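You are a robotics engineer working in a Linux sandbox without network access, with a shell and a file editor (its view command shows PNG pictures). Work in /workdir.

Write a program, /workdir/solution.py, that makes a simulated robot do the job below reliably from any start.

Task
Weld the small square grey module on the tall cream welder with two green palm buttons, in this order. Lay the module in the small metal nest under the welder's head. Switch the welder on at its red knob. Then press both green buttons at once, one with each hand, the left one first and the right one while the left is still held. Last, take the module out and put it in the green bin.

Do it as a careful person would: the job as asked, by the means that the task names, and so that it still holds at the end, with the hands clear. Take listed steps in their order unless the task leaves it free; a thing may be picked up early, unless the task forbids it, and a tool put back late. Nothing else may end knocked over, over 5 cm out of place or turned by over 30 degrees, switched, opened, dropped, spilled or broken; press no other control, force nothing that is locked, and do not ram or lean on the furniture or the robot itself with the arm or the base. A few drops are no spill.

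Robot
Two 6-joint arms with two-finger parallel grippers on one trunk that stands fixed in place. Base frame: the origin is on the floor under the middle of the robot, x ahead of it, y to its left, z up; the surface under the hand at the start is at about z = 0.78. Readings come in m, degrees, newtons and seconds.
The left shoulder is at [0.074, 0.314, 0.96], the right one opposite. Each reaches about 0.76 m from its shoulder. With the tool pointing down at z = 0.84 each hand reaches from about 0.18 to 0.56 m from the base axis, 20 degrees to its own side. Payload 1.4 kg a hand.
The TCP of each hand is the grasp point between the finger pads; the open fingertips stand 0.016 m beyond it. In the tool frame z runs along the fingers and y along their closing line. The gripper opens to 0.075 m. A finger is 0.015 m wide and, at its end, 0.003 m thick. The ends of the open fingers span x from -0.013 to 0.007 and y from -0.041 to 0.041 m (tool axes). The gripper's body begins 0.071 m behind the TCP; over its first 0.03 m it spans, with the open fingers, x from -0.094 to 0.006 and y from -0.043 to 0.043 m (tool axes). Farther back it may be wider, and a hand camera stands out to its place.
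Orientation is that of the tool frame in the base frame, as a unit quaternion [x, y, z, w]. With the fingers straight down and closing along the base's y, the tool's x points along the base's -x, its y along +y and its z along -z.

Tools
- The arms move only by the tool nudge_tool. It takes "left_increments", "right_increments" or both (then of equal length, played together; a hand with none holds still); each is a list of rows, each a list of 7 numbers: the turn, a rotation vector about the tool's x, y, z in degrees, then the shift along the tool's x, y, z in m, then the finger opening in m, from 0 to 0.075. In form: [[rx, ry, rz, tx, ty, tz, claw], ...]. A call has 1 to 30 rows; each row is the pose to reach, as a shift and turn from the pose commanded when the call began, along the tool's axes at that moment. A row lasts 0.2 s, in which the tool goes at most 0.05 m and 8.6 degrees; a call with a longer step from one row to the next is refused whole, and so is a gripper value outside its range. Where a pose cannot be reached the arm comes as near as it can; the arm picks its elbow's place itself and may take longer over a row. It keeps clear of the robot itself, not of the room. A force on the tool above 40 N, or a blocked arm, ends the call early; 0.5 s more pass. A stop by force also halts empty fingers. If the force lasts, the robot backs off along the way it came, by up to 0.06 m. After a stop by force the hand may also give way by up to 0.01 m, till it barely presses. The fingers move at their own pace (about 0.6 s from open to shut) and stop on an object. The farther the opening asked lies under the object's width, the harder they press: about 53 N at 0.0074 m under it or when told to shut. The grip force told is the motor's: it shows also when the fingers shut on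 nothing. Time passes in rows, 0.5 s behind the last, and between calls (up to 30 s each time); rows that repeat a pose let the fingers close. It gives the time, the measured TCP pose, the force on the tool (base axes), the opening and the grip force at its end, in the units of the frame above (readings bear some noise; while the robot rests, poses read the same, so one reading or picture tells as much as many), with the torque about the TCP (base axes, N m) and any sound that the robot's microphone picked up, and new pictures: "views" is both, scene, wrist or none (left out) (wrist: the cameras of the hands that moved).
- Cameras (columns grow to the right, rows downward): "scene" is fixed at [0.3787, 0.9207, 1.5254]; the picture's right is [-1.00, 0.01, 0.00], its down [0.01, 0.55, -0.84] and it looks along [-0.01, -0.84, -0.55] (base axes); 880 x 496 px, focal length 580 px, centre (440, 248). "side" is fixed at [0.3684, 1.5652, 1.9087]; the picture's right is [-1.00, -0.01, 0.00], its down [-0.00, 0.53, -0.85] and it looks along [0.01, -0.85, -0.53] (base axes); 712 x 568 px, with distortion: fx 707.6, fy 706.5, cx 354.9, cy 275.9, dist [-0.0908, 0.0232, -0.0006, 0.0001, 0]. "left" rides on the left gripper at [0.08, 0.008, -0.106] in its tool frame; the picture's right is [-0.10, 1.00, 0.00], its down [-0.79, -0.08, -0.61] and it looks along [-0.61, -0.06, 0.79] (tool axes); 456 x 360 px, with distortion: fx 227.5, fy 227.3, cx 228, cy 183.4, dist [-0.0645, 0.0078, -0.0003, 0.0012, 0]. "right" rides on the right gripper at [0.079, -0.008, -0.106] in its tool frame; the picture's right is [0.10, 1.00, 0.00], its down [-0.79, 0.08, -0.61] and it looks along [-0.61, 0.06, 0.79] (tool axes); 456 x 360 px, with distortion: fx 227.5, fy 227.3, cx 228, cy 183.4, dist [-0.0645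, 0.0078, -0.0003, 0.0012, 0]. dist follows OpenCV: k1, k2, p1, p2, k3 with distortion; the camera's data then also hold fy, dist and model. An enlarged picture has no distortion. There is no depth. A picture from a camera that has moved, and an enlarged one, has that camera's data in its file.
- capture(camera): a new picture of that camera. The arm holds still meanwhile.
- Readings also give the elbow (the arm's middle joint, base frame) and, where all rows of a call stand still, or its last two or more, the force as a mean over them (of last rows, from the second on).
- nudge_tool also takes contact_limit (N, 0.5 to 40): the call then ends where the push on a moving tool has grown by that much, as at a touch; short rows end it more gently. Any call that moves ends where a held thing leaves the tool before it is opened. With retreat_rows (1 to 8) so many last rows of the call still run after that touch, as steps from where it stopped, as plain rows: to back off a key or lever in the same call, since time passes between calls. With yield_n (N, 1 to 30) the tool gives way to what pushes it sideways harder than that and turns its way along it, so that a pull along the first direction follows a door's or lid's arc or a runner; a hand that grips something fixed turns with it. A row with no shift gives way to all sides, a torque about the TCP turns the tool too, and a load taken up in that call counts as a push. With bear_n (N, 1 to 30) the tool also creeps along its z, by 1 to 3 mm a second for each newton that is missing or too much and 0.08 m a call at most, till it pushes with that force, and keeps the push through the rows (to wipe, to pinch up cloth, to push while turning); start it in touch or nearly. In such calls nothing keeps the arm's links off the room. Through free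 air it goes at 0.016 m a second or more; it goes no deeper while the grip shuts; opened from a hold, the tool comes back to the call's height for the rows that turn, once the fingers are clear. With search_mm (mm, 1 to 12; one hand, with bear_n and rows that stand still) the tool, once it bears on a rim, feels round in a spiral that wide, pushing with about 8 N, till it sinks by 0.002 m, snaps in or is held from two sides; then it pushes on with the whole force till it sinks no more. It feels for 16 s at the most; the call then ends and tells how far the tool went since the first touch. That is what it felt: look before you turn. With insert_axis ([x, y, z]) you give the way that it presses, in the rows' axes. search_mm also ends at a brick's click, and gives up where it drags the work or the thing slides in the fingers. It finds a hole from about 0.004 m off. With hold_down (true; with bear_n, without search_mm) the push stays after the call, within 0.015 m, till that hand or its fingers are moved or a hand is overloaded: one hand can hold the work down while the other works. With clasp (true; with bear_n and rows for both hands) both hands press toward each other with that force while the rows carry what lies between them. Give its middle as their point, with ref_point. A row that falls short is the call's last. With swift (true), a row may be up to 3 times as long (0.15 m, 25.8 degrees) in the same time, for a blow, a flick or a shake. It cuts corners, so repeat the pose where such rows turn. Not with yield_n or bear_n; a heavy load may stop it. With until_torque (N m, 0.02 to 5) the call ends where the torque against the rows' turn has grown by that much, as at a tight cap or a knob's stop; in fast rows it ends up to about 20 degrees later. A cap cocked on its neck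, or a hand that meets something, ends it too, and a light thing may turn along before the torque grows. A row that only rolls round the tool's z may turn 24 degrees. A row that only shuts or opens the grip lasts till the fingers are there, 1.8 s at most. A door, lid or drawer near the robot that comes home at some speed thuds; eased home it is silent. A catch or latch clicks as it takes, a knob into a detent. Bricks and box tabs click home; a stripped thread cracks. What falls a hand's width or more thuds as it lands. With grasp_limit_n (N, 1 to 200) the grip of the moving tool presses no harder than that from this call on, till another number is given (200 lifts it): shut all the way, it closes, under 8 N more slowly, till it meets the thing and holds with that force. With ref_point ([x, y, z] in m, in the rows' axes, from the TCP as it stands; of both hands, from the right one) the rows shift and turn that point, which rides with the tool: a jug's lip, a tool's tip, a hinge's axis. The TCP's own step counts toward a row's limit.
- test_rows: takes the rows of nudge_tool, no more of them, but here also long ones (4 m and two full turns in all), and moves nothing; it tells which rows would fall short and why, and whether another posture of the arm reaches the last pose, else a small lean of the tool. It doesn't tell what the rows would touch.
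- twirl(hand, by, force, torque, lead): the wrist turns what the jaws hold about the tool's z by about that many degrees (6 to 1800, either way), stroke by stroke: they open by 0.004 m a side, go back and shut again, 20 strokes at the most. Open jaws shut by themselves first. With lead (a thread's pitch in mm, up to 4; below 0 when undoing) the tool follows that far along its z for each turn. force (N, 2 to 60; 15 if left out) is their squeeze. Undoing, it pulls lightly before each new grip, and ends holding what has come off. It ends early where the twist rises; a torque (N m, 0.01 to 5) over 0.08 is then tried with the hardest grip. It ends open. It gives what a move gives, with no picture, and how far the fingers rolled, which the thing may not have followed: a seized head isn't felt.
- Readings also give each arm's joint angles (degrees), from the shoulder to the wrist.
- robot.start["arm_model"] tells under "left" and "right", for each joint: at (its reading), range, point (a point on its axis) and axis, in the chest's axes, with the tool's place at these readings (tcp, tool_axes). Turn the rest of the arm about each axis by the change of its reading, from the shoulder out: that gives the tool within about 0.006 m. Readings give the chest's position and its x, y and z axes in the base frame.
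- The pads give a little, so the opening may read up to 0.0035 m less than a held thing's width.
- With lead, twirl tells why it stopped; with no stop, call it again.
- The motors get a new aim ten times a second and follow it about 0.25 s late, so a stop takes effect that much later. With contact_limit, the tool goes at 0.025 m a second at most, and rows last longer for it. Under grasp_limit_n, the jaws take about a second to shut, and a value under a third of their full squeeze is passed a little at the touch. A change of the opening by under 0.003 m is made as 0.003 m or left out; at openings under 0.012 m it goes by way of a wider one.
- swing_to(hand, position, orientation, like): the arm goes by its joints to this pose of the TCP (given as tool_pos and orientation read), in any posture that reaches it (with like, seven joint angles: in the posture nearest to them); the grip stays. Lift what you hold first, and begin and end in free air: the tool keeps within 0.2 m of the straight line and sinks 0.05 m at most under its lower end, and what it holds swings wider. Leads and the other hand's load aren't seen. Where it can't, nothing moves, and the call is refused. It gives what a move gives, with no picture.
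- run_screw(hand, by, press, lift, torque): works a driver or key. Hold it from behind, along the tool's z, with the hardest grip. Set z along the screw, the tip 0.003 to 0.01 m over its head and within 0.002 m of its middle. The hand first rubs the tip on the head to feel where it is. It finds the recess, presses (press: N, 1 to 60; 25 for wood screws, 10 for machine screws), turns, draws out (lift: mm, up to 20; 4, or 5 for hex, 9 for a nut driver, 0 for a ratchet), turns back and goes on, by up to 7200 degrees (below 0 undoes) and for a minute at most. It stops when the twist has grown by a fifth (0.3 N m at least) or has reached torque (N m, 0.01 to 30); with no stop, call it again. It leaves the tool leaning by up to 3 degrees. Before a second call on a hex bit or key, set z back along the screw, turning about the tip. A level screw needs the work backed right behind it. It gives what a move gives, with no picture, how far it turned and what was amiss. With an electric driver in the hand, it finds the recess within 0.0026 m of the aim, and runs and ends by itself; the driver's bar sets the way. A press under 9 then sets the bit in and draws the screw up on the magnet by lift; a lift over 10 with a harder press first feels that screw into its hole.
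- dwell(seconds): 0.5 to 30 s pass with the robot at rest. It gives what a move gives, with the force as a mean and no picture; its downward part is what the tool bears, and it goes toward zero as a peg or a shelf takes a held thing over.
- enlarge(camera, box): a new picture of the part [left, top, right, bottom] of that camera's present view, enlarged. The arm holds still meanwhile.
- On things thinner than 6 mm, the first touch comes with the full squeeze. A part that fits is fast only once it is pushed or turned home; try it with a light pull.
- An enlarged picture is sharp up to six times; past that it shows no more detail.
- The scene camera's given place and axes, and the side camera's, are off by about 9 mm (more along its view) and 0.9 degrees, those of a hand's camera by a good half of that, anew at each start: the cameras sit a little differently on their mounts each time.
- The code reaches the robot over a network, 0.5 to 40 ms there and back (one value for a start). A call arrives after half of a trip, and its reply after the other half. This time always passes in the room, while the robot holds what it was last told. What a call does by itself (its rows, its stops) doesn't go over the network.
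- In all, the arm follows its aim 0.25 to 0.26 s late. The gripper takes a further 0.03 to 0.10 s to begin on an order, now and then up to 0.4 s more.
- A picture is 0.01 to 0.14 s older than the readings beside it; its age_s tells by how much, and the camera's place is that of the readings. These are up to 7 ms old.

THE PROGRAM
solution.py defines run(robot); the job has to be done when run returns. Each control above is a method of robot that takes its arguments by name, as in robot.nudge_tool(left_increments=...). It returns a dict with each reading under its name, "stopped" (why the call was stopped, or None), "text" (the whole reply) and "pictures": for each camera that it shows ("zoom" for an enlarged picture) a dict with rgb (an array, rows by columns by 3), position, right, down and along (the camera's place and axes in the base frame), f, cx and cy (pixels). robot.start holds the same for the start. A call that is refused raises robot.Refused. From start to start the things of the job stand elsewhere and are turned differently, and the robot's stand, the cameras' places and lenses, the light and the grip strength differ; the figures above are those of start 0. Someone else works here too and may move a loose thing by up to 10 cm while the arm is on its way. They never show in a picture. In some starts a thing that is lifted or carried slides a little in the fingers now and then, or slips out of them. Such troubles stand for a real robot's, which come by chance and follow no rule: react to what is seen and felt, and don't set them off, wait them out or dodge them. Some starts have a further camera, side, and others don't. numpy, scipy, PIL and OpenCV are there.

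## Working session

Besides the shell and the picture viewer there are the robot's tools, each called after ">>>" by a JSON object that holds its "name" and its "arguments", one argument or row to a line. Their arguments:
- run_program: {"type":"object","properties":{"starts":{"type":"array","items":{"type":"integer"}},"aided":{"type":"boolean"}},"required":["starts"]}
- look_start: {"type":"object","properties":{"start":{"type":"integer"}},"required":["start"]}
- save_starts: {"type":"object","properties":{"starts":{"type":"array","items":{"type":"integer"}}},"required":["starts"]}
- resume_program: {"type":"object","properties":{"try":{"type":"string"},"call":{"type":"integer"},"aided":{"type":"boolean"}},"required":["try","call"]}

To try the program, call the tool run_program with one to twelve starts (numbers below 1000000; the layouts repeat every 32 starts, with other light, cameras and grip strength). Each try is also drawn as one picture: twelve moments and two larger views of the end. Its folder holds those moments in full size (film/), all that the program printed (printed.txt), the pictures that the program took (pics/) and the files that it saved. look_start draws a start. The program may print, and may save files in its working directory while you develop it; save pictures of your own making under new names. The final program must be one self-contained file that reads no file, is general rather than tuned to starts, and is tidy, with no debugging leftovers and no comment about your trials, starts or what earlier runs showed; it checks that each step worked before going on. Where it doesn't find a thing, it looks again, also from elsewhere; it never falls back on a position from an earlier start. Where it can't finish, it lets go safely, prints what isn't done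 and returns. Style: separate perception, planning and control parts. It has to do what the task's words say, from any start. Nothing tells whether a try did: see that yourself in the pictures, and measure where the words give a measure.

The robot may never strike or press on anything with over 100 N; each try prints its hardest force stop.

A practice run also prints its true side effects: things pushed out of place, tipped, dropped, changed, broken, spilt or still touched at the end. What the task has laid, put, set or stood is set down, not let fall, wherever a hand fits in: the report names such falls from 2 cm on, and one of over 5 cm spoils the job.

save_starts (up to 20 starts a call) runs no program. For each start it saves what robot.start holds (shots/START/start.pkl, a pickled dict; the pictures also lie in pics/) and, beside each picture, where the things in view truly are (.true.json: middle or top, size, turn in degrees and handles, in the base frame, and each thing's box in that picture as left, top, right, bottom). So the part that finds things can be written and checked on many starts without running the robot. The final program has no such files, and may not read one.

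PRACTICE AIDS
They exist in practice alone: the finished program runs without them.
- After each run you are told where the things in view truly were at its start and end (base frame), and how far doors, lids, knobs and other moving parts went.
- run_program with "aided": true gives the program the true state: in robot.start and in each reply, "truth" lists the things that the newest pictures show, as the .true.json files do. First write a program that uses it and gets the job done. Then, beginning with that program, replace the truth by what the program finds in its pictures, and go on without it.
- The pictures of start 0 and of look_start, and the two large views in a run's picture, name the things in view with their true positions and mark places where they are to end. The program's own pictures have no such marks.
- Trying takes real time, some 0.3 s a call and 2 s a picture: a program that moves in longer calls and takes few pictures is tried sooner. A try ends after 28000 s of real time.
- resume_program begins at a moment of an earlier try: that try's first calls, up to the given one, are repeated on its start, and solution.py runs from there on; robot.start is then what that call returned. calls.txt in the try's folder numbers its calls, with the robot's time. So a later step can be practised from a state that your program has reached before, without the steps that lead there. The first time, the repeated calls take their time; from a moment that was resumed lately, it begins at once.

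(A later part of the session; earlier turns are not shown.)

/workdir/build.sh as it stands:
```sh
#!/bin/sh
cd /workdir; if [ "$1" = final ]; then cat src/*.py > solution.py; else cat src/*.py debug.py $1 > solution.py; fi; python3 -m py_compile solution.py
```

```bash
cd /workdir && cat src/b_model.py src/a_geom.py
```

```text
# ---------------------------------------------------------------- shapes of the things and of the hand
# The welder's frame has its origin in the middle of the nest's top, with x away from the robot.
# The module's and the bin's frames are upright and lie in the middle of the ground that they stand on.
# The module's stance is the angle by which it is tipped about y: on edge, its label looks along x.

TABLE_Z = 0.78
NEST_HEIGHT = 0.045
BASE_HEIGHT = 0.03
BASE_BOX = ((-0.083, 0.168), (-0.145, 0.145), (-NEST_HEIGHT, BASE_HEIGHT - NEST_HEIGHT))
NEST_BOX = ((-0.041, 0.041), (-0.041, 0.041), (BASE_HEIGHT - NEST_HEIGHT, 0))
BUTTONS = {"left": np.array([-0.05, 0.115, 0.009]), "right": np.array([-0.05, -0.115, 0.009])}
KNOB = np.array([-0.066, 0.0, 0.245])
KNOB_ON = 90.0
LAMP, DISPLAY = np.array([-0.042, 0.0, 0.3413]), np.array([-0.0422, 0.0, 0.3902])
MODULE_HALF, MODULE_TOP = 0.026, 0.0185
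FACE_UP, ON_EDGE, FACE_DOWN = 0, 90, 180
TOPPLING_ANGLE = 69
BIN_HALF, BIN_MOUTH, BIN_FLOOR = (0.1042, 0.08), (0.097, 0.0721), (0.0896, 0.0645)
BIN_TOP, BIN_FLOOR_Z = 0.06, 0.004
CLUTTER_TOP = 0.022
WIDE_OPEN = 0.075
FINGERTIP = np.array([0.005, 0.0, 0.016])
HAND_BOXES = [((-0.13, 0.01), (-0.07, 0.07), (-0.28, 0.02)), ((0, 0.11), (-0.025, 0.025), (-0.14, -0.095))]

GREEN = (-0.5, 1.0, -0.5)
PALE = (0.5, -1.0, 0.5)
RED = (1.0, -0.6, -0.4)
GLOW = (2.0, -1.0, 0.0)
DARK = (-0.3, -0.4, -0.3)
BRIGHT = (0.3, 0.4, 0.3)
GREY = (0.8, -1.0, 0.2)
DEEP_GREEN = (0.0, 0.9, -0.9)


class Part:
    """A convex piece of a thing, and how its edge shows: the colour mix that is higher inside it.

    A part with no colour only hides others. only picks the outline points to use and most limits their number;
    facing keeps the side of a level outline that is near to the camera (1) or far from it (-1).
    An unsigned edge may step either way, and a part that doesn't hide is only an outline.
    """

    def __init__(self, corners, colour=None, signed=True, only=None, most=90, facing=0, hides=True):
        self.corners, self.colour, self.signed = corners, colour, signed
        self.only, self.most, self.facing = only, most, facing
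        solid = np.linalg.matrix_rank(corners - corners[0], tol=1e-6) == 3
        self.planes = planes_of(corners) if solid and hides else None


def knob_parts(angle):
    turn = frame((0, 0, KNOB[2]), rot([np.radians(angle), 0, 0]))
    disc = lathe((0, 0, 0), [(0.0177, -0.0427), (0.0177, -0.0411)], axis=0)
    bar = box((KNOB[0], -0.0427), (-0.0058, 0.0058), (-0.0185, 0.0185))
    return [Part(apply(turn, disc), RED, only=lambda spots: np.abs(apply(inverse(turn), spots)[:, 1]) > 0.008),
            Part(apply(turn, bar))]


def welder_parts(knob_angle, from_low):
    """The nest's shiny sides mirror the base, and seen from low down a button's rim is lost against its stem."""
    dome = [(0.0193, -0.0068), (0.0193, 0.0011), (0.016, 0.0052), (0.0073, 0.0088), (0.001, 0.0091)]
    wide, narrow = (-0.0412, 0.0412), (-0.0385, 0.0385)
    bevel = np.vstack([box(wide, narrow, (-0.0027,)), box(narrow, wide, (-0.0027,)), box(narrow, narrow, (0,))])
    plate = np.vstack([bevel, bevel * [1, 1, 0] - [0, 0, 0.015]])
    rim = (lambda spots: spots[:, 2] > -0.0065) if from_low else None
    return [*(Part(lathe(top * [1, 1, 0], dome, sides=16), GREEN, only=rim) for top in BUTTONS.values()),
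            *(Part(box((-0.0135, 0.0197), (side * 0.0336, side * 0.0394), (0, 0.0023)), DARK) for side in (1, -1)),
            Part(box((0.0337, 0.0394), (-0.0196, 0.0196), (0, 0.0023)), DARK),
            Part(plate, BRIGHT, signed=False, only=lambda spots: spots[:, 2] > -0.014, most=150),
            Part(bevel, BRIGHT, signed=False, most=150, facing=1, hides=False),
            Part(lathe((0, 0, 0), [(0.0239, 0.0742), (0.0115, 0.1026)]), BRIGHT, signed=False),
            Part(lathe((0, 0, 0), [(0.0236, 0.1119), (0.0236, 0.1274)]), DARK),
            Part(lathe((0, 0, 0), [(0.02, 0.1274), (0.02, 0.19)]), BRIGHT, signed=False,
                 only=lambda spots: np.abs(spots[:, 2] - 0.155) < 0.02),
            Part(lathe(LAMP, [(0.0052, 0), (0.0042, -0.0022)], axis=0, sides=12), GREEN),
            Part(DISPLAY + box((0, 0.003), (-0.03, 0.03), (-0.0143, 0.0143)), DARK),
            Part(box((-0.038, 0.165), (-0.037, 0.037), (0.185, 0.44))),
            Part(box(BASE_BOX[0], BASE_BOX[1], (-NEST_HEIGHT, -0.0155))),
            *knob_parts(knob_angle)]


def tipped(angle):
    """The module's own frame when it is tipped about y so far, placed so that it comes to rest over the origin."""
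    flat, turn = box(*[(-MODULE_HALF, MODULE_HALF)] * 2, (0, MODULE_TOP)), rot([0, np.radians(angle), 0])
    corners = flat @ turn.T
    lowest = np.argmin(corners[:, 2])
    shift = flat[lowest, 0] - corners[lowest, 0] if abs(angle) < TOPPLING_ANGLE else -corners[:, 0].mean()
    return frame([shift, 0, -corners[lowest, 2]], turn)


@functools.cache
def module_parts(angle):
    """Body, top and label of the module, tipped by angle."""
    body, top = (apply(tipped(angle), slab(MODULE_HALF, MODULE_HALF, 0.0034, zs))
                 for zs in ((0, MODULE_TOP), (MODULE_TOP,)))
    label = apply(tipped(angle), slab(0.0122, 0.0092, 0.0015, (MODULE_TOP + 0.002,)))
    return [Part(body, BRIGHT, signed=False, most=160), Part(top, BRIGHT, signed=False, most=120), Part(label, BRIGHT)]


@functools.cache
def bin_parts():
    """The walls show greener than the table, the rim and the floor."""
    body = Part(np.vstack([slab(0.099, 0.076, 0.012, (BIN_TOP - 0.004,)), slab(0.087, 0.067, 0.008, (0,))]), GREEN,
                only=lambda spots: spots[:, 2] < 0.045, most=160, hides=False)
    posts = [np.array([[*BIN_MOUTH, BIN_TOP - 0.001], [*np.add(BIN_FLOOR, 0.002), 0]]) * [x, y, 1]
             for x, y in ((1, 1), (1, -1), (-1, -1), (-1, 1))]
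    walls = [np.vstack([posts[index - 1], post]) for index, post in enumerate(posts)]
    return [body, *(Part(np.vstack([wall, wall * [1.005, 1.005, 1]])) for wall in walls),
            Part(slab(*BIN_HALF, 0.014, (BIN_TOP,)), PALE, most=160, facing=1),
            Part(slab(*BIN_MOUTH, 0.01, (BIN_TOP,)), GREEN, most=160, facing=-1),
            Part(slab(*BIN_FLOOR, 0.006, (BIN_FLOOR_Z,)), PALE, most=160, facing=-1)]


def finger_parts(width):
    parts = []
    for side in (1, -1):
        def finger(*rings):
            return np.array([[x, side * (width / 2 + y), z] for ring in rings for x, y, z in ring])

        tip = [(0.0057, 0, 0.016), (0.0057, 0.0028, 0.016), (-0.006, 0, 0.0153), (-0.006, 0.0028, 0.0153)]
        kink = [(0.006, 0, -0.0106), (0.006, 0.0073, -0.0106), (-0.026, 0, -0.0106), (-0.026, 0.005, -0.0106)]
        root = [(0.0055, 0.002, -0.058), (0.0055, 0.0275, -0.058), (-0.0542, 0.0034, -0.036), (-0.0542, 0.008, -0.036)]

        def clear_of_body(spots):
            outer = (np.abs(spots[:, 1]) > width / 2 + 0.008) & (spots[:, 2] > -0.05) & (spots[:, 0] > 0)
            return (spots[:, 2] < -0.012) & ((spots[:, 2] > -0.033) | outer)

        parts += [Part(finger(tip, kink), DARK, only=lambda spots: spots[:, 2] > -0.004),
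                  Part(finger(kink, root), DARK, only=clear_of_body)]
    return parts


def gripper_solids(width):
    """The fingers and the gripper's body as convex solids in the tool's frame."""
    section = ((0.006, 0.016, 0.003), (-0.007, 0.016, 0.003), (0.006, -0.062, 0.03), (-0.094, -0.06, 0.02))
    fingers = [np.array([[x, side * (width / 2 + y), z] for x, z, thick in section for y in (0, thick)])
               for side in (1, -1)]
    return [*fingers, box((-0.094, 0.008), (-0.045, 0.045), (-0.11, -0.064))]


def camera_solids():
    """The hand's camera and its stalk as convex solids in the tool's frame."""
    housing = box((-0.013, 0.013), (-0.021, 0.021), (-0.013, 0.013))
    return [box((-0.015, 0.08), (-0.012, 0.012), (-0.123, -0.108)),
            apply(frame((0.089, 0, -0.118), rot([0, -0.66, 0])), housing)]


def module_box(stance):
    """The room that the module takes up, as (xs, ys, zs)."""
    half, top = (MODULE_TOP / 2, 2 * MODULE_HALF) if stance == ON_EDGE else (MODULE_HALF, MODULE_TOP)
    return (-half, half), (-MODULE_HALF, MODULE_HALF), (0, top)


def module_solid(stance):
    return box(*module_box(stance))


def welder_boxes():
    """The room that the welder takes up."""
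    feet = [((x - 0.013, x + 0.013), (side * 0.145, side * 0.173), (-NEST_HEIGHT, 0.002 - NEST_HEIGHT))
            for x in (-0.02, 0.115) for side in (1, -1)]
    buttons = [((x - 0.018, x + 0.018), (y - 0.018, y + 0.018), (-0.015, z)) for x, y, z in BUTTONS.values()]
    return [BASE_BOX, NEST_BOX, *feet, *buttons,
            ((0.05, 0.168), (-0.03, 0.03), (-0.015, 0.185)),
            *(((-x, x), (-y, y), (0.074, 0.185)) for x, y in ((0.0235, 0.008), (0.017, 0.017), (0.008, 0.0235))),
            ((-0.029, 0.0), (-0.006, 0.006), (0.112, 0.128)),
            ((-0.041, 0.168), (-0.04, 0.04), (0.185, 0.6)),
            ((-0.02, 0.06), (-0.06, 0.0), (0.2, 0.3)),
            ((KNOB[0], -0.041), (-0.017, 0.017), (KNOB[2] - 0.017, KNOB[2] + 0.017))]


def bin_boxes():
    """The bin's floor, and its flaring walls in three bands."""
    (long, wide), boxes = BIN_HALF, []
    for band in range(3):
        inner = BIN_FLOOR + np.subtract(BIN_MOUTH, BIN_FLOOR) * (band + 0.5) / 3
        zs = (band * BIN_TOP / 3, (band + 1) * BIN_TOP / 3)
        for side in (1, -1):
            boxes += [((side * inner[0], side * long), (-wide, wide), zs),
                      ((-long, long), (side * inner[1], side * wide), zs)]
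    return [((-long, long), (-wide, wide), (0, BIN_FLOOR_Z)), *boxes]
import contextlib
import functools
import itertools
from collections import Counter
from dataclasses import dataclass

import cv2
import numpy as np
from scipy.ndimage import map_coordinates, maximum_filter
from scipy.spatial import ConvexHull
from scipy.spatial.transform import Rotation


# ---------------------------------------------------------------- geometry

def rot(vector):
    """Rotation matrix of a rotation vector in radians."""
    return cv2.Rodrigues(np.asarray(vector, float))[0]


def normed(vector):
    return vector / np.linalg.norm(vector)


def rotvec(matrix):
    return Rotation.from_matrix(matrix).as_rotvec()


def frame(position=(0, 0, 0), rotation=np.eye(3)):
    pose = np.eye(4)
    pose[:3, :3], pose[:3, 3] = rotation, position
    return pose


def upright(position, yaw):
    """A frame with z up, turned by yaw degrees."""
    return frame(position, rot([0, 0, np.radians(yaw)]))


def tool_frame(position, yaw, tilt, roll=0.0):
    """A tool pose whose fingers lean by tilt degrees from straight down towards the heading yaw."""
    return frame(position, Rotation.from_euler("ZYZ", [yaw, 180 - tilt, roll], degrees=True).as_matrix())


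def twist(six):
    """The pose made of a shift and a rotation vector."""
    return frame(six[:3], rot(six[3:]))


def untwist(pose):
    return np.r_[pose[:3, 3], rotvec(pose[:3, :3])]


def inverse(pose):
    return frame(-pose[:3, :3].T @ pose[:3, 3], pose[:3, :3].T)


def apply(pose, points):
    return np.asarray(points) @ pose[:3, :3].T + pose[:3, 3]


def shifted(pose, shift):
    return frame(pose[:3, 3] + shift, pose[:3, :3])


def gap_between(first, second):
    """How far apart two poses are: (metres, degrees)."""
    step = untwist(inverse(first) @ second)
    return np.linalg.norm(step[:3]), np.degrees(np.linalg.norm(step[3:]))


def between(first, second, steps):
    """Evenly spaced poses after first, up to second; steps is rounded up."""
    count, whole = max(1, int(np.ceil(steps))), untwist(inverse(first) @ second)
    return [first @ twist(whole * (k + 1) / count) for k in range(count)]


def in_steps(corners, metres, degrees):
    """The poses after the first on straight lines through corners, at most so far apart."""
    return [pose for ends in zip(corners, corners[1:])
            for pose in between(*ends, max(np.divide(gap_between(*ends), (metres, degrees))))]


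def yaw_of(pose):
    return np.degrees(np.arctan2(-pose[0, 1], pose[1, 1]))


def wrap(angle, period=360.0):
    return (angle + period / 2) % period - period / 2


def box(xs, ys, zs):
    return np.array(list(itertools.product(xs, ys, zs)), float)


def lathe(centre, profile, axis=2, sides=24):
    """Corners of a solid of revolution; profile lists (radius, height along the axis)."""
    angle = np.arange(sides) * 2 * np.pi / sides
    rings = [np.c_[r * np.cos(angle), r * np.sin(angle), np.full(sides, h)] for r, h in profile]
    return np.roll(np.vstack(rings), axis - 2, axis=1) + centre


def slab(half_x, half_y, radius, zs):
    """Corners of a box with rounded upright edges."""
    angle = np.radians([0, 30, 60, 90])
    arc = np.c_[half_x - radius + radius * np.cos(angle), half_y - radius + radius * np.sin(angle)]
    return np.array([[sx * x, sy * y, z] for sx in (1, -1) for sy in (1, -1) for x, y in arc for z in zs])


def planes_of(corners):
    return np.unique(ConvexHull(corners).equations.round(9), axis=0)
```

```bash
cd /workdir && cat src/e_kin.py src/g_hand.py; cat debug.py; cat mont.py; ls runs/047_start177/pics | head -150 | tr '\n' ' '
```

```text
# ---------------------------------------------------------------- planning: what the arms can reach

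LIMIT_MARGIN = np.radians(4)
AMPLE_SLACK = np.radians(12)
ELBOW = 2
STRAIGHT_ELBOW, LEAST_ELBOW, EASY_ELBOW = np.radians([15, 28, 55])


class Kinematics:
    """An arm's joints, from the robot's own model of them. The methods take stacks of poses or of angles."""

    def __init__(self, model, chest):
        self.used = [index for index, axis in enumerate(model["axis"]) if np.any(axis)]
        self.rest = np.radians(model["at"])[self.used]
        self.low, self.high = np.radians(model["range"])[self.used].T
        self.low[ELBOW] = STRAIGHT_ELBOW
        self.points = apply(chest, np.array(model["point"])[self.used])
        axes = np.array(model["axis"])[self.used] @ chest[:3, :3].T
        self.axes = axes / np.linalg.norm(axes, axis=1, keepdims=True)
        self.tool = chest @ frame(model["tcp"], Rotation.from_matrix(np.transpose(model["tool_axes"])).as_matrix())

    def forward(self, joints):
        """The tool's positions, rotations and Jacobians, and the places of the joints."""
        turn, shift, axes, origins = np.tile(np.eye(3), (len(joints), 1, 1)), np.zeros((len(joints), 3)), [], []
        for point, axis, angle in zip(self.points, self.axes, (joints - self.rest).T):
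            axes.append(turn @ axis)
            origins.append(turn @ point + shift)
            turn = turn @ Rotation.from_rotvec(np.outer(angle, axis)).as_matrix()
            shift = origins[-1] - turn @ point
        position = turn @ self.tool[:3, 3] + shift
        columns = [np.c_[np.cross(axis, position - origin), axis] for axis, origin in zip(axes, origins)]
        return position, turn @ self.tool[:3, :3], np.stack(columns, -1), np.stack(origins, 1)

    def solve(self, poses):
        """The joint angles that come nearest to the poses, and by how much they miss."""
        poses = np.asarray(poses)
        joints = np.tile(self.rest, (len(poses), 1))
        scale = np.repeat([1.0, 0.2], 3)
        for _ in range(30):
            position, rotation, jacobian, _ = self.forward(joints)
            miss = np.c_[poses[:, :3, 3] - position, rotvec(poses[:, :3, :3] @ rotation.transpose(0, 2, 1))] * scale
            if np.abs(miss).max() < 1e-5:
                break
            slope = jacobian.transpose(0, 2, 1) * scale
            step = np.linalg.solve(slope @ slope.transpose(0, 2, 1) + 5e-5 * np.eye(6), slope @ miss[..., None])[..., 0]
            step /= np.maximum(1, np.abs(step).max(axis=1, keepdims=True) / 0.35)
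            joints = np.clip(joints + step, self.low, self.high)
        return joints, np.linalg.norm(miss, axis=1)

    def posture(self, poses):
        """The angle that the tightest joint has to spare (-1 out of reach), and balls that cover wrist and forearm.

        A nearly straight arm follows its aim badly, so the elbow's angle counts as ample only from EASY_ELBOW on.
        """
        joints, miss = self.solve(poses)
        spare = np.minimum(joints - self.low, self.high - joints).min(axis=1) - LIMIT_MARGIN
        bent = AMPLE_SLACK * (joints[:, ELBOW] - LEAST_ELBOW) / (EASY_ELBOW - LEAST_ELBOW)
        slack = np.where(miss < 0.001, np.minimum(spare, bent), -1.0)
        elbow, *wrist = self.forward(joints)[3][:, ELBOW:].transpose(1, 0, 2)
        return slack, np.stack([*wrist, *(wrist[0] + part * (elbow - wrist[0]) for part in (0.25, 0.5, 0.75))], 1)


class Calibration:
    """How a hand's true pose differs from its reading: a shift in the base frame and a turn in the tool's.

    The difference changes with the posture, so it is blended from the nearest places where it was seen.
    """

    def __init__(self):
        self.samples = []

    @staticmethod
    def _distance(first, second):
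        return np.linalg.norm(first[:3, 3] - second[:3, 3]) + 0.1 * np.linalg.norm(first[:3, :3] - second[:3, :3])

    def add(self, read, true):
        self.samples = [sample for sample in self.samples if self._distance(sample[0], true) > 0.06]
        self.samples.append((true, np.r_[true[:3, 3] - read[:3, 3], rotvec(read[:3, :3].T @ true[:3, :3])]))

    def _error(self, pose):
        if not self.samples:
            return np.zeros(6)
        weights = [(self._distance(place, pose) + 0.02) ** -4 for place, _ in self.samples]
        return np.average([error for _, error in self.samples], axis=0, weights=weights)

    def doubt(self, pose):
        """The standard deviations of the true pose, in metres and radians."""
        if not self.samples:
            return np.repeat([0.02, np.radians(4)], 3)
        far = min(1.0, min(self._distance(place, pose) for place, _ in self.samples) / 0.25)
        return np.repeat([0.002 + 0.002 * far, np.radians(0.5 + 0.7 * far)], 3)

    def true(self, read):
        pose = read
        for _ in range(3):
            error = self._error(pose)
            pose = frame(read[:3, 3] + error[:3], read[:3, :3] @ rot(error[3:]))
        return pose

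    def read(self, true):
        error = self._error(true)
        return frame(true[:3, 3] - error[:3], true[:3, :3] @ rot(-error[3:]))


# ---------------------------------------------------------------- control: one hand

JOINT_LAG = np.radians([0.2, 0.56, 0.4, 0.32, 0.25, 0.25])
JOINT_AT_GOAL = np.radians(0.1)
JOINT_HASTE = 1.3
JOINT_STIFFNESS = np.array([80.0, 80.0, 80.0, 10.0, 10.0, 10.0])
ROW_METRES, ROW_DEGREES, MOST_ROWS = 0.045, 8.0, 30
LOAD_SAG, FEEL_STAGE, FEEL_LAG = 0.004, 0.028, 0.018
HELD_WIDTHS = (0.046, 0.055)
FAST, SLOW, CREEP = (0.03, 6.0), (0.01, 3.0), (0.003, 1.0)


class Trouble(Exception):
    """A step that didn't work out; the text says how, and blame how much that tells against its plan."""
    blame = 1.0


class Mishap(Trouble):
    """A trouble that comes by chance."""
    blame = 0.2


class Hand:
    """One arm with its gripper and camera. All poses given and returned are true ones, not readings."""

    def __init__(self, robot, side):
        self.robot, self.side = robot, side
        self.outward = 1 if side == "left" else -1
        start = robot.start
        chest = frame(start["chest position"], np.transpose(start["chest axes"]))
        self.arm = Kinematics(start["arm_model"][side], chest)
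        self.calibration = Calibration()
        self.note(start)
        self.aim, self.opening = self.read, WIDE_OPEN
        self.mount = inverse(self.read) @ View(start["pictures"][side]).pose
        self.grip = None

    def note(self, reply):
        self.read = frame(reply[f"{self.side}_tool_pos"],
                          Rotation.from_quat(reply[f"{self.side}_orientation"]).as_matrix())
        self.width = reply[f"{self.side}_grip_width"]
        self.heard = " ".join(line for line in reply.get("text", "").splitlines() if line.startswith("heard:"))

    @property
    def pose(self):
        return self.calibration.true(self.read)

    def holds(self):
        return HELD_WIDTHS[0] < self.width < HELD_WIDTHS[1]

    def carrying(self):
        return self.grip is not None and self.holds()

    def wait(self, seconds):
        """Let time pass; tells what was heard."""
        self.note(self.robot.dwell(seconds=seconds))
        return self.heard

    def look(self, points=None):
        """A picture from the hand's camera, with the given points enlarged if there are any."""
        self.wait(0.5)
        views, camera = [View(self.robot.capture(camera=self.side)["pictures"][self.side])], self.pose @ self.mount
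        if points is not None:
            pixels = views[0].project(apply(inverse(camera), points))
            corners = np.clip([pixels.min(axis=0) - 10, pixels.max(axis=0) + 10], 0, views[0].size - 1).astype(int)
            if np.all(corners[1] - corners[0] > 20):
                reply = self.robot.enlarge(camera=self.side, box=corners.ravel().tolist())
                views.append(View(reply["pictures"]["zoom"]))
        sight = Sight(views, camera, blockers_of(gripper_solids(self.width), inverse(self.mount), 0.0015))
        if self.grip is None:
            return sight
        return sight.without([module_solid(FACE_UP)], self.pose @ inverse(self.grip), 0.005)

    def led(self, reads, leads):
        """The commands that run ahead of these readings by these joint angles."""
        ahead = (self.arm.forward(self.arm.solve(reads)[0])[2] @ np.array(leads)[..., None])[..., 0]
        return [frame(read[:3, 3] + step[:3], rot(step[3:]) @ read[:3, :3]) for read, step in zip(reads, ahead)]

    def aims_for(self, poses):
        """Commands that lead each joint by as much as its friction holds it back, and where each last turned round."""
        reads = [self.calibration.read(pose) for pose in poses]
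        aim, passed, *path = self.arm.solve([self.aim, self.read, *reads])[0]
        leads, turned = [np.clip(aim - passed, -3 * JOINT_LAG, 3 * JOINT_LAG)], passed
        for angles in path:
            moves = np.abs(angles - passed) > JOINT_AT_GOAL
            leads.append(np.where(moves, np.sign(angles - passed) * JOINT_LAG, leads[-1]))
            turned = np.where(leads[-1] * leads[-2] < 0, passed, turned)
            passed = np.where(moves, angles, passed)
        return self.led(reads, leads[1:]), leads[-1], turned

    def anchor(self, lead, turned):
        """Commands count from the last one, so after a free move take that to lie nearer to where friction puts it."""
        (aim, now), miss = self.arm.solve([self.aim, self.read])
        if miss.max() < 0.001:
            dragged = np.sign(lead) * (now - turned) > JOINT_AT_GOAL
            likely = np.where(dragged, lead, np.clip(aim - now, -JOINT_LAG, JOINT_LAG))
            self.aim = self.led([self.read], [(likely + aim - now) / 2])[0]

    def rows(self, aims):
        steps = [untwist(inverse(self.aim) @ aim) for aim in aims]
        return [[*np.degrees(step[3:]).tolist(), *step[:3].tolist(), self.opening] for step in steps]

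    def follow(self, reply, aims):
        """Keep track of the command; a stop sets it to the measured pose."""
        self.note(reply)
        self.aim = self.read if reply["stopped"] else aims[-1]

    def play(self, aims, **options):
        """Send the aims; returns why the robot stopped early, or None."""
        aims = in_steps([self.aim, *aims], ROW_METRES, ROW_DEGREES)
        for first in range(0, len(aims), MOST_ROWS):
            batch = aims[first:first + MOST_ROWS]
            reply = self.robot.nudge_tool(**{f"{self.side}_increments": self.rows(batch)}, **options)
            self.follow(reply, batch)
            if self.grip is not None and self.opening == 0 and not self.holds():
                raise Mishap("the module slipped out of the fingers")
            if reply["stopped"]:
                return reply["stopped"]
        return None

    def paced(self, corners, pace):
        """The poses after the first on straight lines through corners, so close that no joint has to hurry."""
        path = [corners[0], *in_steps(corners, *pace)]
        turns = np.abs(np.diff(self.arm.solve([self.calibration.read(pose) for pose in path])[0], axis=0))
        splits = np.degrees(turns.max(axis=1)) / (JOINT_HASTE * pace[1])
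        return [pose for piece in zip(path, path[1:], splits) for pose in between(*piece)]

    def stretched(self):
        """Whether the arm is so straight that it swings on after a move and comes to rest well off its aim."""
        return self.arm.solve([self.read])[0][0, ELBOW] < EASY_ELBOW

    def settle(self):
        for _ in range(3 if self.stretched() else 0):
            before = self.read
            self.wait(0.5)
            if gap_between(before, self.read)[0] < 0.001:
                return

    def move(self, corners, pace=FAST):
        """Go through free air along straight lines, easing into the end."""
        path = [self.pose, *self.paced([self.pose, *corners], pace)]
        aims, lead, turned = self.aims_for(path[1:-1] + self.paced(path[-2:], SLOW))
        stopped = self.play(aims)
        self.settle()
        if stopped or gap_between(self.pose, corners[-1])[0] > (0.03 if pace == FAST or self.stretched() else 0.016):
            raise Trouble(f"the {self.side} hand was held up on its way")
        self.anchor(lead, turned)

    def reach(self, corners, metres=0.002):
        """Move slowly, then correct the command till the readings say that the hand is at the last corner."""
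        self.move(corners, SLOW)
        for _ in range(4):
            if np.any(np.greater(gap_between(self.pose, corners[-1]), (metres, 1.2))):
                self.correct(corners[-1])
        if gap_between(self.pose, corners[-1])[0] > metres + 0.006:
            raise Trouble(f"the {self.side} hand was held up on its way")

    def correct(self, pose):
        """Move the command by what the hand misses, and take up most of the play of joints that have to turn round."""
        read = self.calibration.read(pose)
        aim, now, goal = self.arm.solve([self.aim, self.read, read])[0]
        way = np.sign(goal - now) * (np.abs(goal - now) > JOINT_AT_GOAL)
        kick = way * np.clip(0.5 * JOINT_LAG - way * (aim - now), 0, 1.5 * JOINT_LAG)
        self.play(in_steps([self.aim, *self.led([read @ inverse(self.read) @ self.aim], [kick])], 0.005, 1.5))
        self.settle()

    def feel(self, pose):
        """Creep towards pose, in stages so short that the soft arm can't push hard; tells how far short it stays."""
        way = normed(pose[:3, 3] - self.pose[:3, 3])
        for stage in in_steps([self.pose, pose], FEEL_STAGE, 10):
            stopped = self.play(self.aims_for(in_steps([self.pose, stage], *CREEP))[0])
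            if stopped or (stage[:3, 3] - self.pose[:3, 3]) @ way > FEEL_LAG:
                break
        return (pose[:3, 3] - self.pose[:3, 3]) @ way

    def relax(self):
        """Stop pushing on what the hand touches."""
        aim, now = self.arm.solve([self.aim, self.read])[0]
        self.play(self.led([self.read], [np.clip(aim - now, -0.3 * JOINT_LAG, 0.3 * JOINT_LAG)]))

    def roll(self, degrees):
        """Turn the wrist about the fingers' axis, and on by as much as the readings say that it fell short."""
        start, left = self.read, degrees
        for _ in range(3):
            if abs(left) >= 3:
                self.play(in_steps([self.aim, self.aim @ upright((0, 0, 0), left)], ROW_METRES, 5.0))
                left = degrees - yaw_of(inverse(start) @ self.read)

    def push_down(self, pose, newtons):
        """Push that much harder on what lies at pose, leading each joint by its give so that the tip doesn't slide."""
        lifts = self.arm.forward(self.arm.solve([self.read])[0])[2][0, 2]
        aim = self.led([self.aim], [-newtons * lifts / JOINT_STIFFNESS])[0]
        aside = pose[:2, 3] - self.pose[:2, 3]
        return self.play(in_steps([self.aim, shifted(aim, [*0.5 * aside, 0])], *CREEP))

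    def set_opening(self, opening, **options):
        self.opening = float(opening)
        self.play([self.aim] * 3, **options)

    def carry(self, grip):
        """Note that the module is now held with this grip, or with None that it isn't; its weight lowers the arm."""
        sag = LOAD_SAG * ((grip is not None) - (self.grip is not None))
        self.aim, self.grip = shifted(self.aim, [0, 0, -sag]), grip


# ======== development only
import os, sys, time, pickle
np.set_printoptions(precision=1, suppress=True, linewidth=200)
class DBG: n=0; truth={}; scene=None; t=0.0; calls=0; save=True; fits=[]
_U=np.array([1e3,1e3,1e3,57.3,57.3,57.3])
def _log(*a): 
    with open('log.txt','a') as f: print(f'[{DBG.calls:3d} {DBG.t:5.0f}]',*a,file=f)
def _draw(parts,sight,pose,name):
    ims=[]
    for v in sight.views:
        im=v.rgb[...,::-1].copy(); s=560/im.shape[1] if im.shape[1]/im.shape[0]>560/440 else 440/im.shape[0]
        im=cv2.resize(im,None,fx=s,fy=s,interpolation=cv2.INTER_CUBIC)
        o=outline_of(parts,v,sight.in_camera(pose),sight.blockers)
        for p in v.project(apply(sight.in_camera(pose),o.points)):
            cv2.circle(im,tuple(int(q) for q in np.round(((p+0.5)*s-0.5)*16)),14,(255,0,255),-1,cv2.LINE_AA,4)
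        im=im[::-1,::-1]; ims.append(np.pad(im,((0,441-im.shape[0]),(0,0),(0,0))))
    cv2.imwrite(f'f{DBG.n:03d}_{name}.jpg',np.hstack(ims)); DBG.n+=1
def _keep(name,parts,sight,guess,extra):
    DBG.fits.append(dict(n=DBG.n,name=name,views=[{**v.__dict__,'_maps':{}} for v in sight.views],camera=sight.camera.copy(),blockers=sight.blockers,guess=guess,truth=dict(DBG.truth),
        scene=None if DBG.scene is None else {k:getattr(DBG.scene,k) for k in ('welder','bin','module','edge','knob')},**extra))
_fit_near=fit_near
def fit_near(parts,sight,guess,sigmas,pivot=np.eye(4),search=0.0,play=0.0):
    fit=_fit_near(parts,sight,guess,sigmas,pivot,search,play); who=sys._getframe(1).f_code.co_name
    if who not in ('<listcomp>','<genexpr>','fit_lying'):
        _log(f'f{DBG.n} {who} sup {fit.support:.2f} n {fit.count}',untwist(inverse(guess)@fit.pose)*_U)
        _keep(who,parts,sight,guess,dict(sigmas=sigmas,pivot=pivot,search=search,fit=fit.pose)); _draw(parts,sight,fit.pose,who)
    return fit
_fit_lying=fit_lying
def fit_lying(parts,sight,guesses,*a,**k):
    guesses=list(guesses); fit=_fit_lying(parts,sight,guesses,*a,**k); who=sys._getframe(1).f_code.co_name
    name={'fit_module':'switch module','fit_face_up':'switch module','fit_overturned':'switch module','fit_bin':'parts bin'}.get(who); L=DBG.scene.local(fit.pose); txt=''
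    if name in DBG.truth:
        T=DBG.truth[name]; N=np.array(DBG.nest); tr=np.r_[T['centre'][:2],T['foot_top_z'][0]]-N
        txt=f"err {(L[:3,3]-tr)*1e3} {wrap(yaw_of(L)-T['yaw'],90):.1f} true {tr*1e3} {wrap(T['yaw'],90):.1f} tilt {T['tilt']}"
    _log(f'f{DBG.n} {who} sup {fit.support:.2f} n {fit.count} at {L[:3,3]*1e3} {wrap(yaw_of(L),90):.1f} tilt {np.degrees(np.arccos(min(1,L[2,2]))):.1f}',txt)
    _keep(who,parts,sight,guesses[0],dict(fit=fit.pose)); _draw(parts,sight,fit.pose,who)
    return fit
_si=Scene.__init__
def _init(self,*a): _si(self,*a); DBG.scene=self
Scene.__init__=_init
_pt=plan_transfer
def plan_transfer(scene,*a):
    t=_pt(scene,*a)
    if t is not None:
        L=scene.local(t.target); _log(f'PLAN {t.hand.side} tilt {np.degrees(np.arccos(-t.grip[2,2])):.0f} yaw {yaw_of(t.source):.0f} -> {L[:3,3]*1e3} {yaw_of(L):.0f} cost {t.cost:.1f} edge {scene.edge}',
          'room',1e3*scene.room(t.hand,scene.approach(t.source,t.grip),.075,None,True)[0].min().round(4),1e3*scene.room(t.hand,scene.approach(t.target,t.grip),RELEASE_OPENING,t.grip,True)[0].min().round(4))
    cv2.imwrite(f'clutter{DBG.n:03d}.png',255*scene.clutter[::-1,::-1].astype(np.uint8))
    return t
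_feel=Hand.feel
def _f(self,pose,*a,**k):
    r=_feel(self,pose,*a,**k); _log('feel',self.side,f'short {r*1e3:.1f}','miss',(self.pose[:3,3]-pose[:3,3])*1e3,'rot',untwist(inverse(pose)@self.pose)[3:]*57.3,_where(self)); return r
def _where(h):
    if not DBG.truth: return ''
    h.robot.capture(camera=h.side); T=DBG.truth['switch module']
    return f"TRUE {(np.r_[T['centre'][:2],T['foot_top_z'][0]]-DBG.nest)*1e3} yaw {wrap(T['yaw'],90):.0f} tilt {T['tilt']}"
Hand.feel=_f
_so=Hand.set_opening
def _s(self,o,**k):
    r=_so(self,o,**k); _log('opening',self.side,o,'->',self.width); return r
Hand.set_opening=_s
class _Robot:
    def __init__(s,r): s._r=r; s._note(r.start); DBG.robot=s
    def _note(s,rep):
        DBG.t=rep.get('t',DBG.t); T=rep.get('truth')
        if 'left_wrist_force' in rep: DBG.last=rep
        if T:
            DBG.truth.update({t['name']:t for t in T} if isinstance(T,list) else T)
            if 'ultrasonic welder nest' in DBG.truth: DBG.nest=DBG.truth['ultrasonic welder nest']['top']
    def __getattr__(s,k):
        a=getattr(s._r,k)
        if k in('Refused','start'): return a
        def call(**kw):
            rep=a(**kw); DBG.calls+=1; s._note(rep)
            if rep.get('stopped'): _log('STOPPED',rep['stopped'])
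            for line in rep.get('text','').split('\n'):
                if any(w in line.lower() for w in('sound','heard','click','thud','reach','short')): _log('TEXT',line[:300])
            return rep
        return call
_run=run
_print=print
def print(*a,**k):
    if 'file' not in k: _log('PRINT',*a)
    _print(*a,**k)
def run(robot):
    try: _run(_Robot(robot))
    finally:
        pickle.dump((DBG.moves,DBG.plays,DBG.arms),open('moves.pkl','wb'))
        if DBG.save: pickle.dump(DBG.fits,open('fits.pkl','wb'))
        _log('END cpu',time.process_time())
_move=Hand.move
DBG.moves=[]
def _p(self,corners,*a,**k):
    r0=self.read; _move(self,corners,*a,**k); miss=(self.pose[:3,3]-corners[-1][:3,3])*1e3
    who=sys._getframe(1).f_code.co_name; who+='<'+sys._getframe(2).f_code.co_name
    DBG.moves.append(dict(who=who,miss=miss,rot=gap_between(self.pose,corners[-1])[1],held=self.grip is not None))
    if VERBOSE: _log('  ',who,self.side,'read+',(self.read[:3,3]-r0[:3,3])*1e3,'miss',miss)
Hand.move=_p
VERBOSE=True

_pd=Hand.push_down
def _pdn(self,pose,n):
    r=_pd(self,pose,n); DBG.robot.capture(camera='scene')
    _log('push',self.side,(self.pose[:3,3]-pose[:3,3])*1e3,DBG.last[self.side+'_wrist_force'],{k[18:]:round(v['now'],4) for k,v in DBG.truth.items() if k.startswith('ultra') and 'now' in v and 'power' not in k}); return r
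Hand.push_down=_pdn

DBG.plays=[]
_fo=Hand.follow
def _fol(self,reply,aims):
    before=self.aim; r0=self.read; _fo(self,reply,aims)
    real=getattr(self,'real',before); self.real=real@inverse(before)@self.aim
    who=[sys._getframe(k).f_code.co_name for k in range(2,7)]
    DBG.plays.append(dict(side=self.side,who=who,aims=[real@inverse(before)@a for a in aims],real=self.real,r0=r0,read=self.read,held=self.grip is not None,stopped=bool(reply['stopped']),force=reply[self.side+'_wrist_force'],t=reply['t'],joints=reply[self.side+'_joint angles']))
    DBG.arms={**getattr(DBG,'arms',{}),self.side:self.arm.__dict__}
Hand.follow=_fol

_co=Hand.correct
def _cor(self,pose):
    r0=self.read; _co(self,pose); _log('   correct',self.side,'read+',(self.read[:3,3]-r0[:3,3])*1e3,'miss',(self.pose[:3,3]-pose[:3,3])*1e3,f'{gap_between(self.pose,pose)[1]:.1f}')
Hand.correct=_cor

_pr=plan_righting
def plan_righting(scene):
    t=_pr(scene)
    if t is None: _log('PLAN righting NONE stance',scene.stance)
    else:
        L=scene.local(t.target); _log(f'PLAN righting stance {scene.stance}->{t.end_stance} {t.hand.side} tilt {tilt_of(t.grip):.0f} yaw {yaw_of(t.source):.0f} -> {L[:3,3]*1e3} {yaw_of(L):.0f} tilt {tilt_of(t.target@t.grip):.0f} cost {t.cost:.1f}')
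    return t
import sys, cv2, numpy as np
def montage(ims, cols, out, scale=1.0, labels=None):
    ims=[cv2.resize(i,None,fx=scale,fy=scale,interpolation=cv2.INTER_AREA if scale<1 else cv2.INTER_CUBIC) for i in ims]
    h=max(i.shape[0] for i in ims); w=max(i.shape[1] for i in ims)
    rows=(len(ims)+cols-1)//cols
    M=np.zeros((rows*h,cols*w,3),np.uint8)
    for k,i in enumerate(ims):
        i=i.copy()
        if i.ndim==2: i=cv2.cvtColor(i,cv2.COLOR_GRAY2BGR)
        if labels: cv2.putText(i,str(labels[k]),(4,16),cv2.FONT_HERSHEY_SIMPLEX,0.55,(0,255,255),2)
        M[k//cols*h:k//cols*h+i.shape[0],k%cols*w:k%cols*w+i.shape[1]]=i
    cv2.imwrite(out,M)
if __name__=='__main__':
    out,cols,scale=sys.argv[1],int(sys.argv[2]),float(sys.argv[3]); fs=sys.argv[4:]
    montage([cv2.imread(f) for f in fs],cols,out,scale,[f.replace('/pics','').replace('shots/','').replace('.png','')[-24:] for f in fs])
000_left.json 000_left.png 000_right.json 000_right.png 000_scene.json 000_scene.png 000_side.json 000_side.png 007_left.json 007_left.png 008_zoom.json 008_zoom.png 012_left.json 012_left.png 014_left.json 014_left.png 015_zoom.json 015_zoom.png 020_right.json 020_right.png 021_zoom.json 021_zoom.png 025_right.json 025_right.png 027_right.json 027_right.png 028_zoom.json 028_zoom.png 033_left.json 033_left.png 037_left.json 037_left.png 041_left.json 041_left.png 042_zoom.json 042_zoom.png 048_right.json 048_right.png 049_zoom.json 049_zoom.png 052_right.json 052_right.png 053_zoom.json 053_zoom.png 063_right.json 063_right.png 064_zoom.json 064_zoom.png 080_right.json 080_right.png 081_zoom.json 081_zoom.png 086_right.json 086_right.png 087_zoom.json 087_zoom.png 099_right.json 099_right.png 100_zoom.json 100_zoom.png 107_left.json 107_left.png 108_zoom.json 108_zoom.png 114_right.json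 114_right.png 115_zoom.json 115_zoom.png 140_right.json 140_right.png 145_left.json 145_left.png 146_zoom.json 146_zoom.png 151_right.json 151_right.png 152_zoom.json 152_zoom.png 174_right.json 174_right.png 175_zoom.json 175_zoom.png 178_right.json 178_right.png 179_zoom.json 179_zoom.png 190_right.json 190_right.png 211_right.json 211_right.png 212_zoom.json 212_zoom.png 215_right.json 215_right.png 216_zoom.json 216_zoom.png 219_right.json 219_right.png 222_right.json 222_right.png 227_left.json 227_left.png 230_left.json 230_left.png 233_left.json 233_left.png 238_right.json 238_right.png 241_right.json 241_right.png 244_right.json 244_right.png 247_right.json 247_right.png 252_left.json 252_left.png 255_left.json 255_left.png 258_left.json 258_left.png 263_right.json 263_right.png 266_right.json 266_right.png 269_right.json 269_right.png 272_right.json 272_right.png 277_left.json 277_left.png 280_left.json 280_left.png 283_left.json 283_left.png 288_right.json 288_right.png 291_right.json 291_right.png 297_right.json 297_right.png 301_left.json 301_left.png 305_left.json 305_left.png 308_left.json 308_left.png 312_right.json 312_right.png 315_right.json 315_right.png 
```

```bash
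cd /workdir && P=runs/047_start177/pics && python3 mont.py tmp/m.png 3 0.95 $P/190_right.png $P/211_right.png $P/212_zoom.png $P/215_right.png $P/216_zoom.png $P/219_right.png $P/222_right.png $P/244_right.png $P/247_right.png
```

```text
(no output)
```

View /workdir/tmp/m.png

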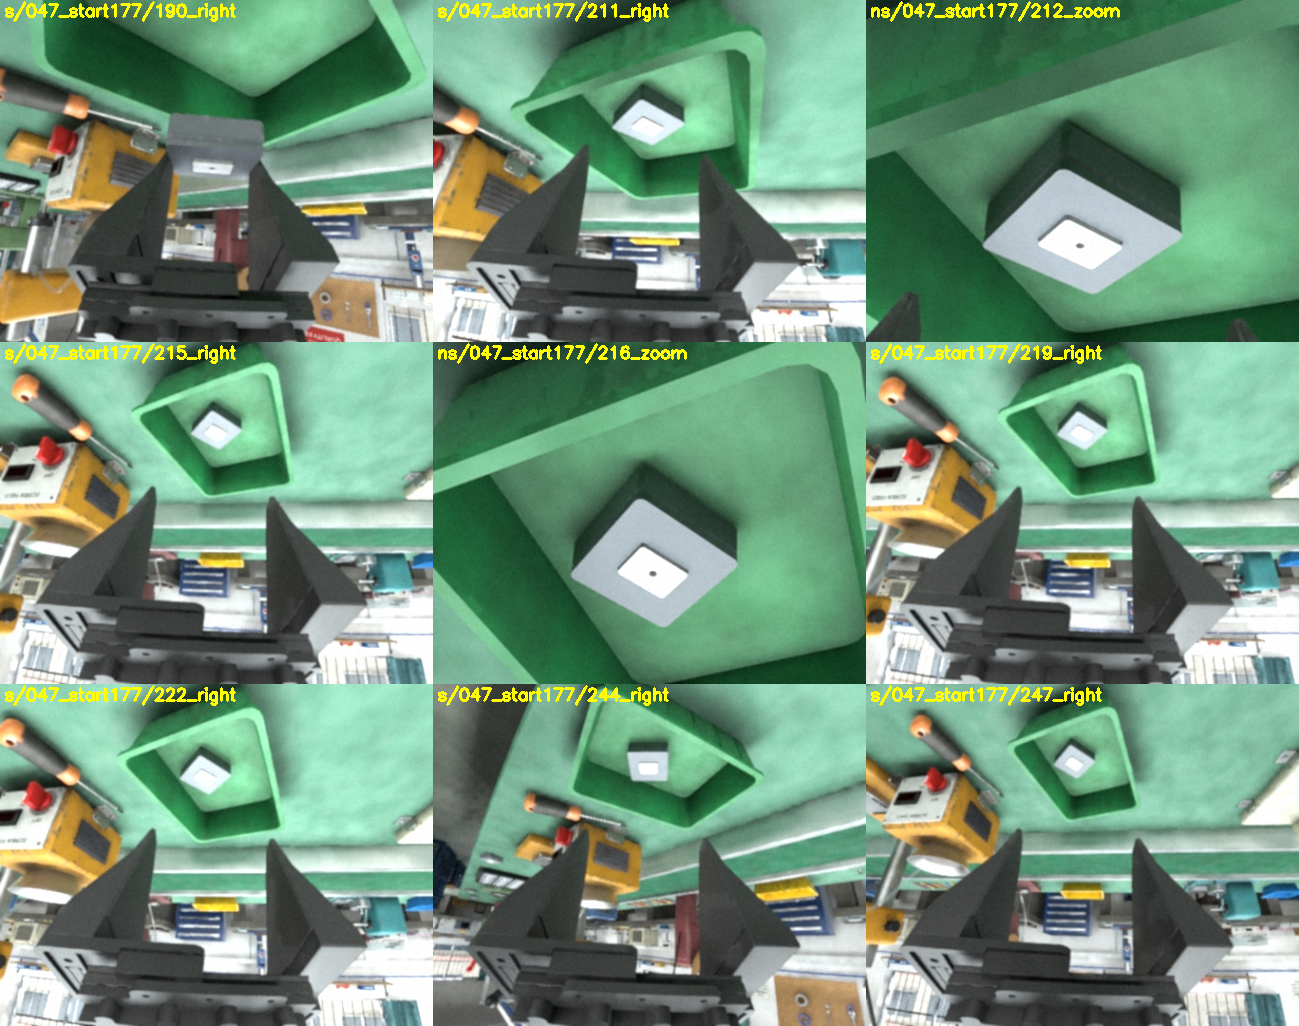

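```bash
cd /workdir && ./build.sh
```

```text
(no output)
```

>>> {"name": "run_program", "arguments": {
  "starts": [177,172],
  "aided": true
}}

```text
start 177: the program ran to its end; ended at 357 s after 234 calls; force stops 0; side effects: none; picture: runs/048_start177/film.png
truly, at the start (base frame, m): switch module middle [0.495, -0.012, 0.79], turned 84.0 degrees; ultrasonic welder nest top [0.64, 0.0, 0.825], turned -90.0 degrees; ultrasonic welder power switch middle [0.589, 0.0, 1.07], turned to -0.0 degrees (shut 0.0, open 90.0); ultrasonic welder left palm button middle [0.59, 0.115, 0.822], slid to -0.0 (shut 0.0, open 0.004); ultrasonic welder right palm button middle [0.59, -0.115, 0.822], slid to -0.0 (shut 0.0, open 0.004); parts bin middle [0.608, -0.512, 0.81], turned 16.0 degrees; insulating tape middle [0.54, 0.232, 0.789], turned 0.0 degrees; ultrasonic welder tool middle [0.64, 0.0, 0.91], slid to -0.0 (shut 0.0, open 0.012); ultrasonic welder ram middle [0.64, 0.0, 1.008], slid to -0.0 (shut 0.0, open 0.06)
truly, at the end (base frame, m): switch module middle [0.605, -0.528, 0.794], turned -45.0 degrees; ultrasonic welder nest top [0.64, 0.0, 0.825], turned -90.0 degrees; ultrasonic welder power switch middle [0.589, 0.0, 1.07], turned to 90.0 degrees (shut 0.0, open 90.0); ultrasonic welder left palm button middle [0.59, 0.115, 0.822], slid to -0.0 (shut 0.0, open 0.004); ultrasonic welder right palm button middle [0.59, -0.115, 0.822], slid to -0.0 (shut 0.0, open 0.004); parts bin middle [0.608, -0.512, 0.81], turned 16.0 degrees; insulating tape middle [0.54, 0.232, 0.789], turned 0.0 degrees
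truly, parts that move: ultrasonic welder power switch turns from 0 (shut) to 90 (open) degrees: -0 at the start, -0 to 90 on the way, 90 at the end; ultrasonic welder left palm button slides from 0 (shut) to 4 (open) mm: -0 at the start, -0 to 4 on the way, -0 at the end; ultrasonic welder right palm button slides from 0 (shut) to 4 (open) mm: -0 at the start, -0 to 4 on the way, -0 at the end; ultrasonic welder tool slides from 0 (shut) to 12 (open) mm: -0 at the start, -0 to -0 on the way, -0 at the end; ultrasonic welder ram slides from 0 (shut) to 60 (open) mm: -0 at the start, -0 to -0 on the way, -0 at the end; screw station power switch turns from 0 (shut) to 90 (open) degrees: -0 at the start, -0 to -0 on the way, -0 at the end
Done: lay the module in the nest.
Done: switch the welder on.
Done: press both green buttons.
Trying again: the module slipped out of the fingers.
Done: put the module in the green bin.

start 172: the program ran to its end; ended at 326 s after 224 calls; force stops 0; side effects: none; picture: runs/048_start172/film.png
truly, at the start (base frame, m): switch module middle [0.67, 0.217, 0.79], turned -4.0 degrees; ultrasonic welder nest top [0.69, 0.0, 0.825], turned -90.0 degrees; ultrasonic welder power switch middle [0.639, 0.0, 1.07], turned to -0.0 degrees (shut 0.0, open 90.0); ultrasonic welder left palm button middle [0.64, 0.115, 0.822], slid to -0.0 (shut 0.0, open 0.004); ultrasonic welder right palm button middle [0.64, -0.115, 0.822], slid to -0.0 (shut 0.0, open 0.004); parts bin middle [0.683, -0.312, 0.81], turned 161.0 degrees; insulating tape middle [0.713, 0.36, 0.789], turned 0.0 degrees; ultrasonic welder tool middle [0.69, 0.0, 0.91], slid to -0.0 (shut 0.0, open 0.012); ultrasonic welder ram middle [0.69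, 0.0, 1.008], slid to -0.0 (shut 0.0, open 0.06)
truly, at the end (base frame, m): switch module middle [0.648, -0.301, 0.794], turned -18.0 degrees; ultrasonic welder nest top [0.69, 0.0, 0.825], turned -90.0 degrees; ultrasonic welder power switch middle [0.639, 0.0, 1.07], turned to 90.0 degrees (shut 0.0, open 90.0); ultrasonic welder left palm button middle [0.64, 0.115, 0.822], slid to -0.0 (shut 0.0, open 0.004); ultrasonic welder right palm button middle [0.64, -0.115, 0.822], slid to -0.0 (shut 0.0, open 0.004); parts bin middle [0.683, -0.312, 0.81], turned 161.0 degrees
truly, parts that move: ultrasonic welder power switch turns from 0 (shut) to 90 (open) degrees: -0 at the start, -0 to 90 on the way, 90 at the end; ultrasonic welder left palm button slides from 0 (shut) to 4 (open) mm: -0 at the start, -0 to 3.7 on the way, -0 at the end; ultrasonic welder right palm button slides from 0 (shut) to 4 (open) mm: -0 at the start, -0 to 4 on the way, -0 at the end; ultrasonic welder tool slides from 0 (shut) to 12 (open) mm: -0 at the start, -0 to 6.8 on the way, -0 at the end; ultrasonic welder ram slides from 0 (shut) to 60 (open) mm: -0 at the start, -0 to 60 on the way, -0 at the end
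Done: lay the module in the nest.
Done: switch the welder on.
Done: press both green buttons.
Done: put the module in the green bin.
```

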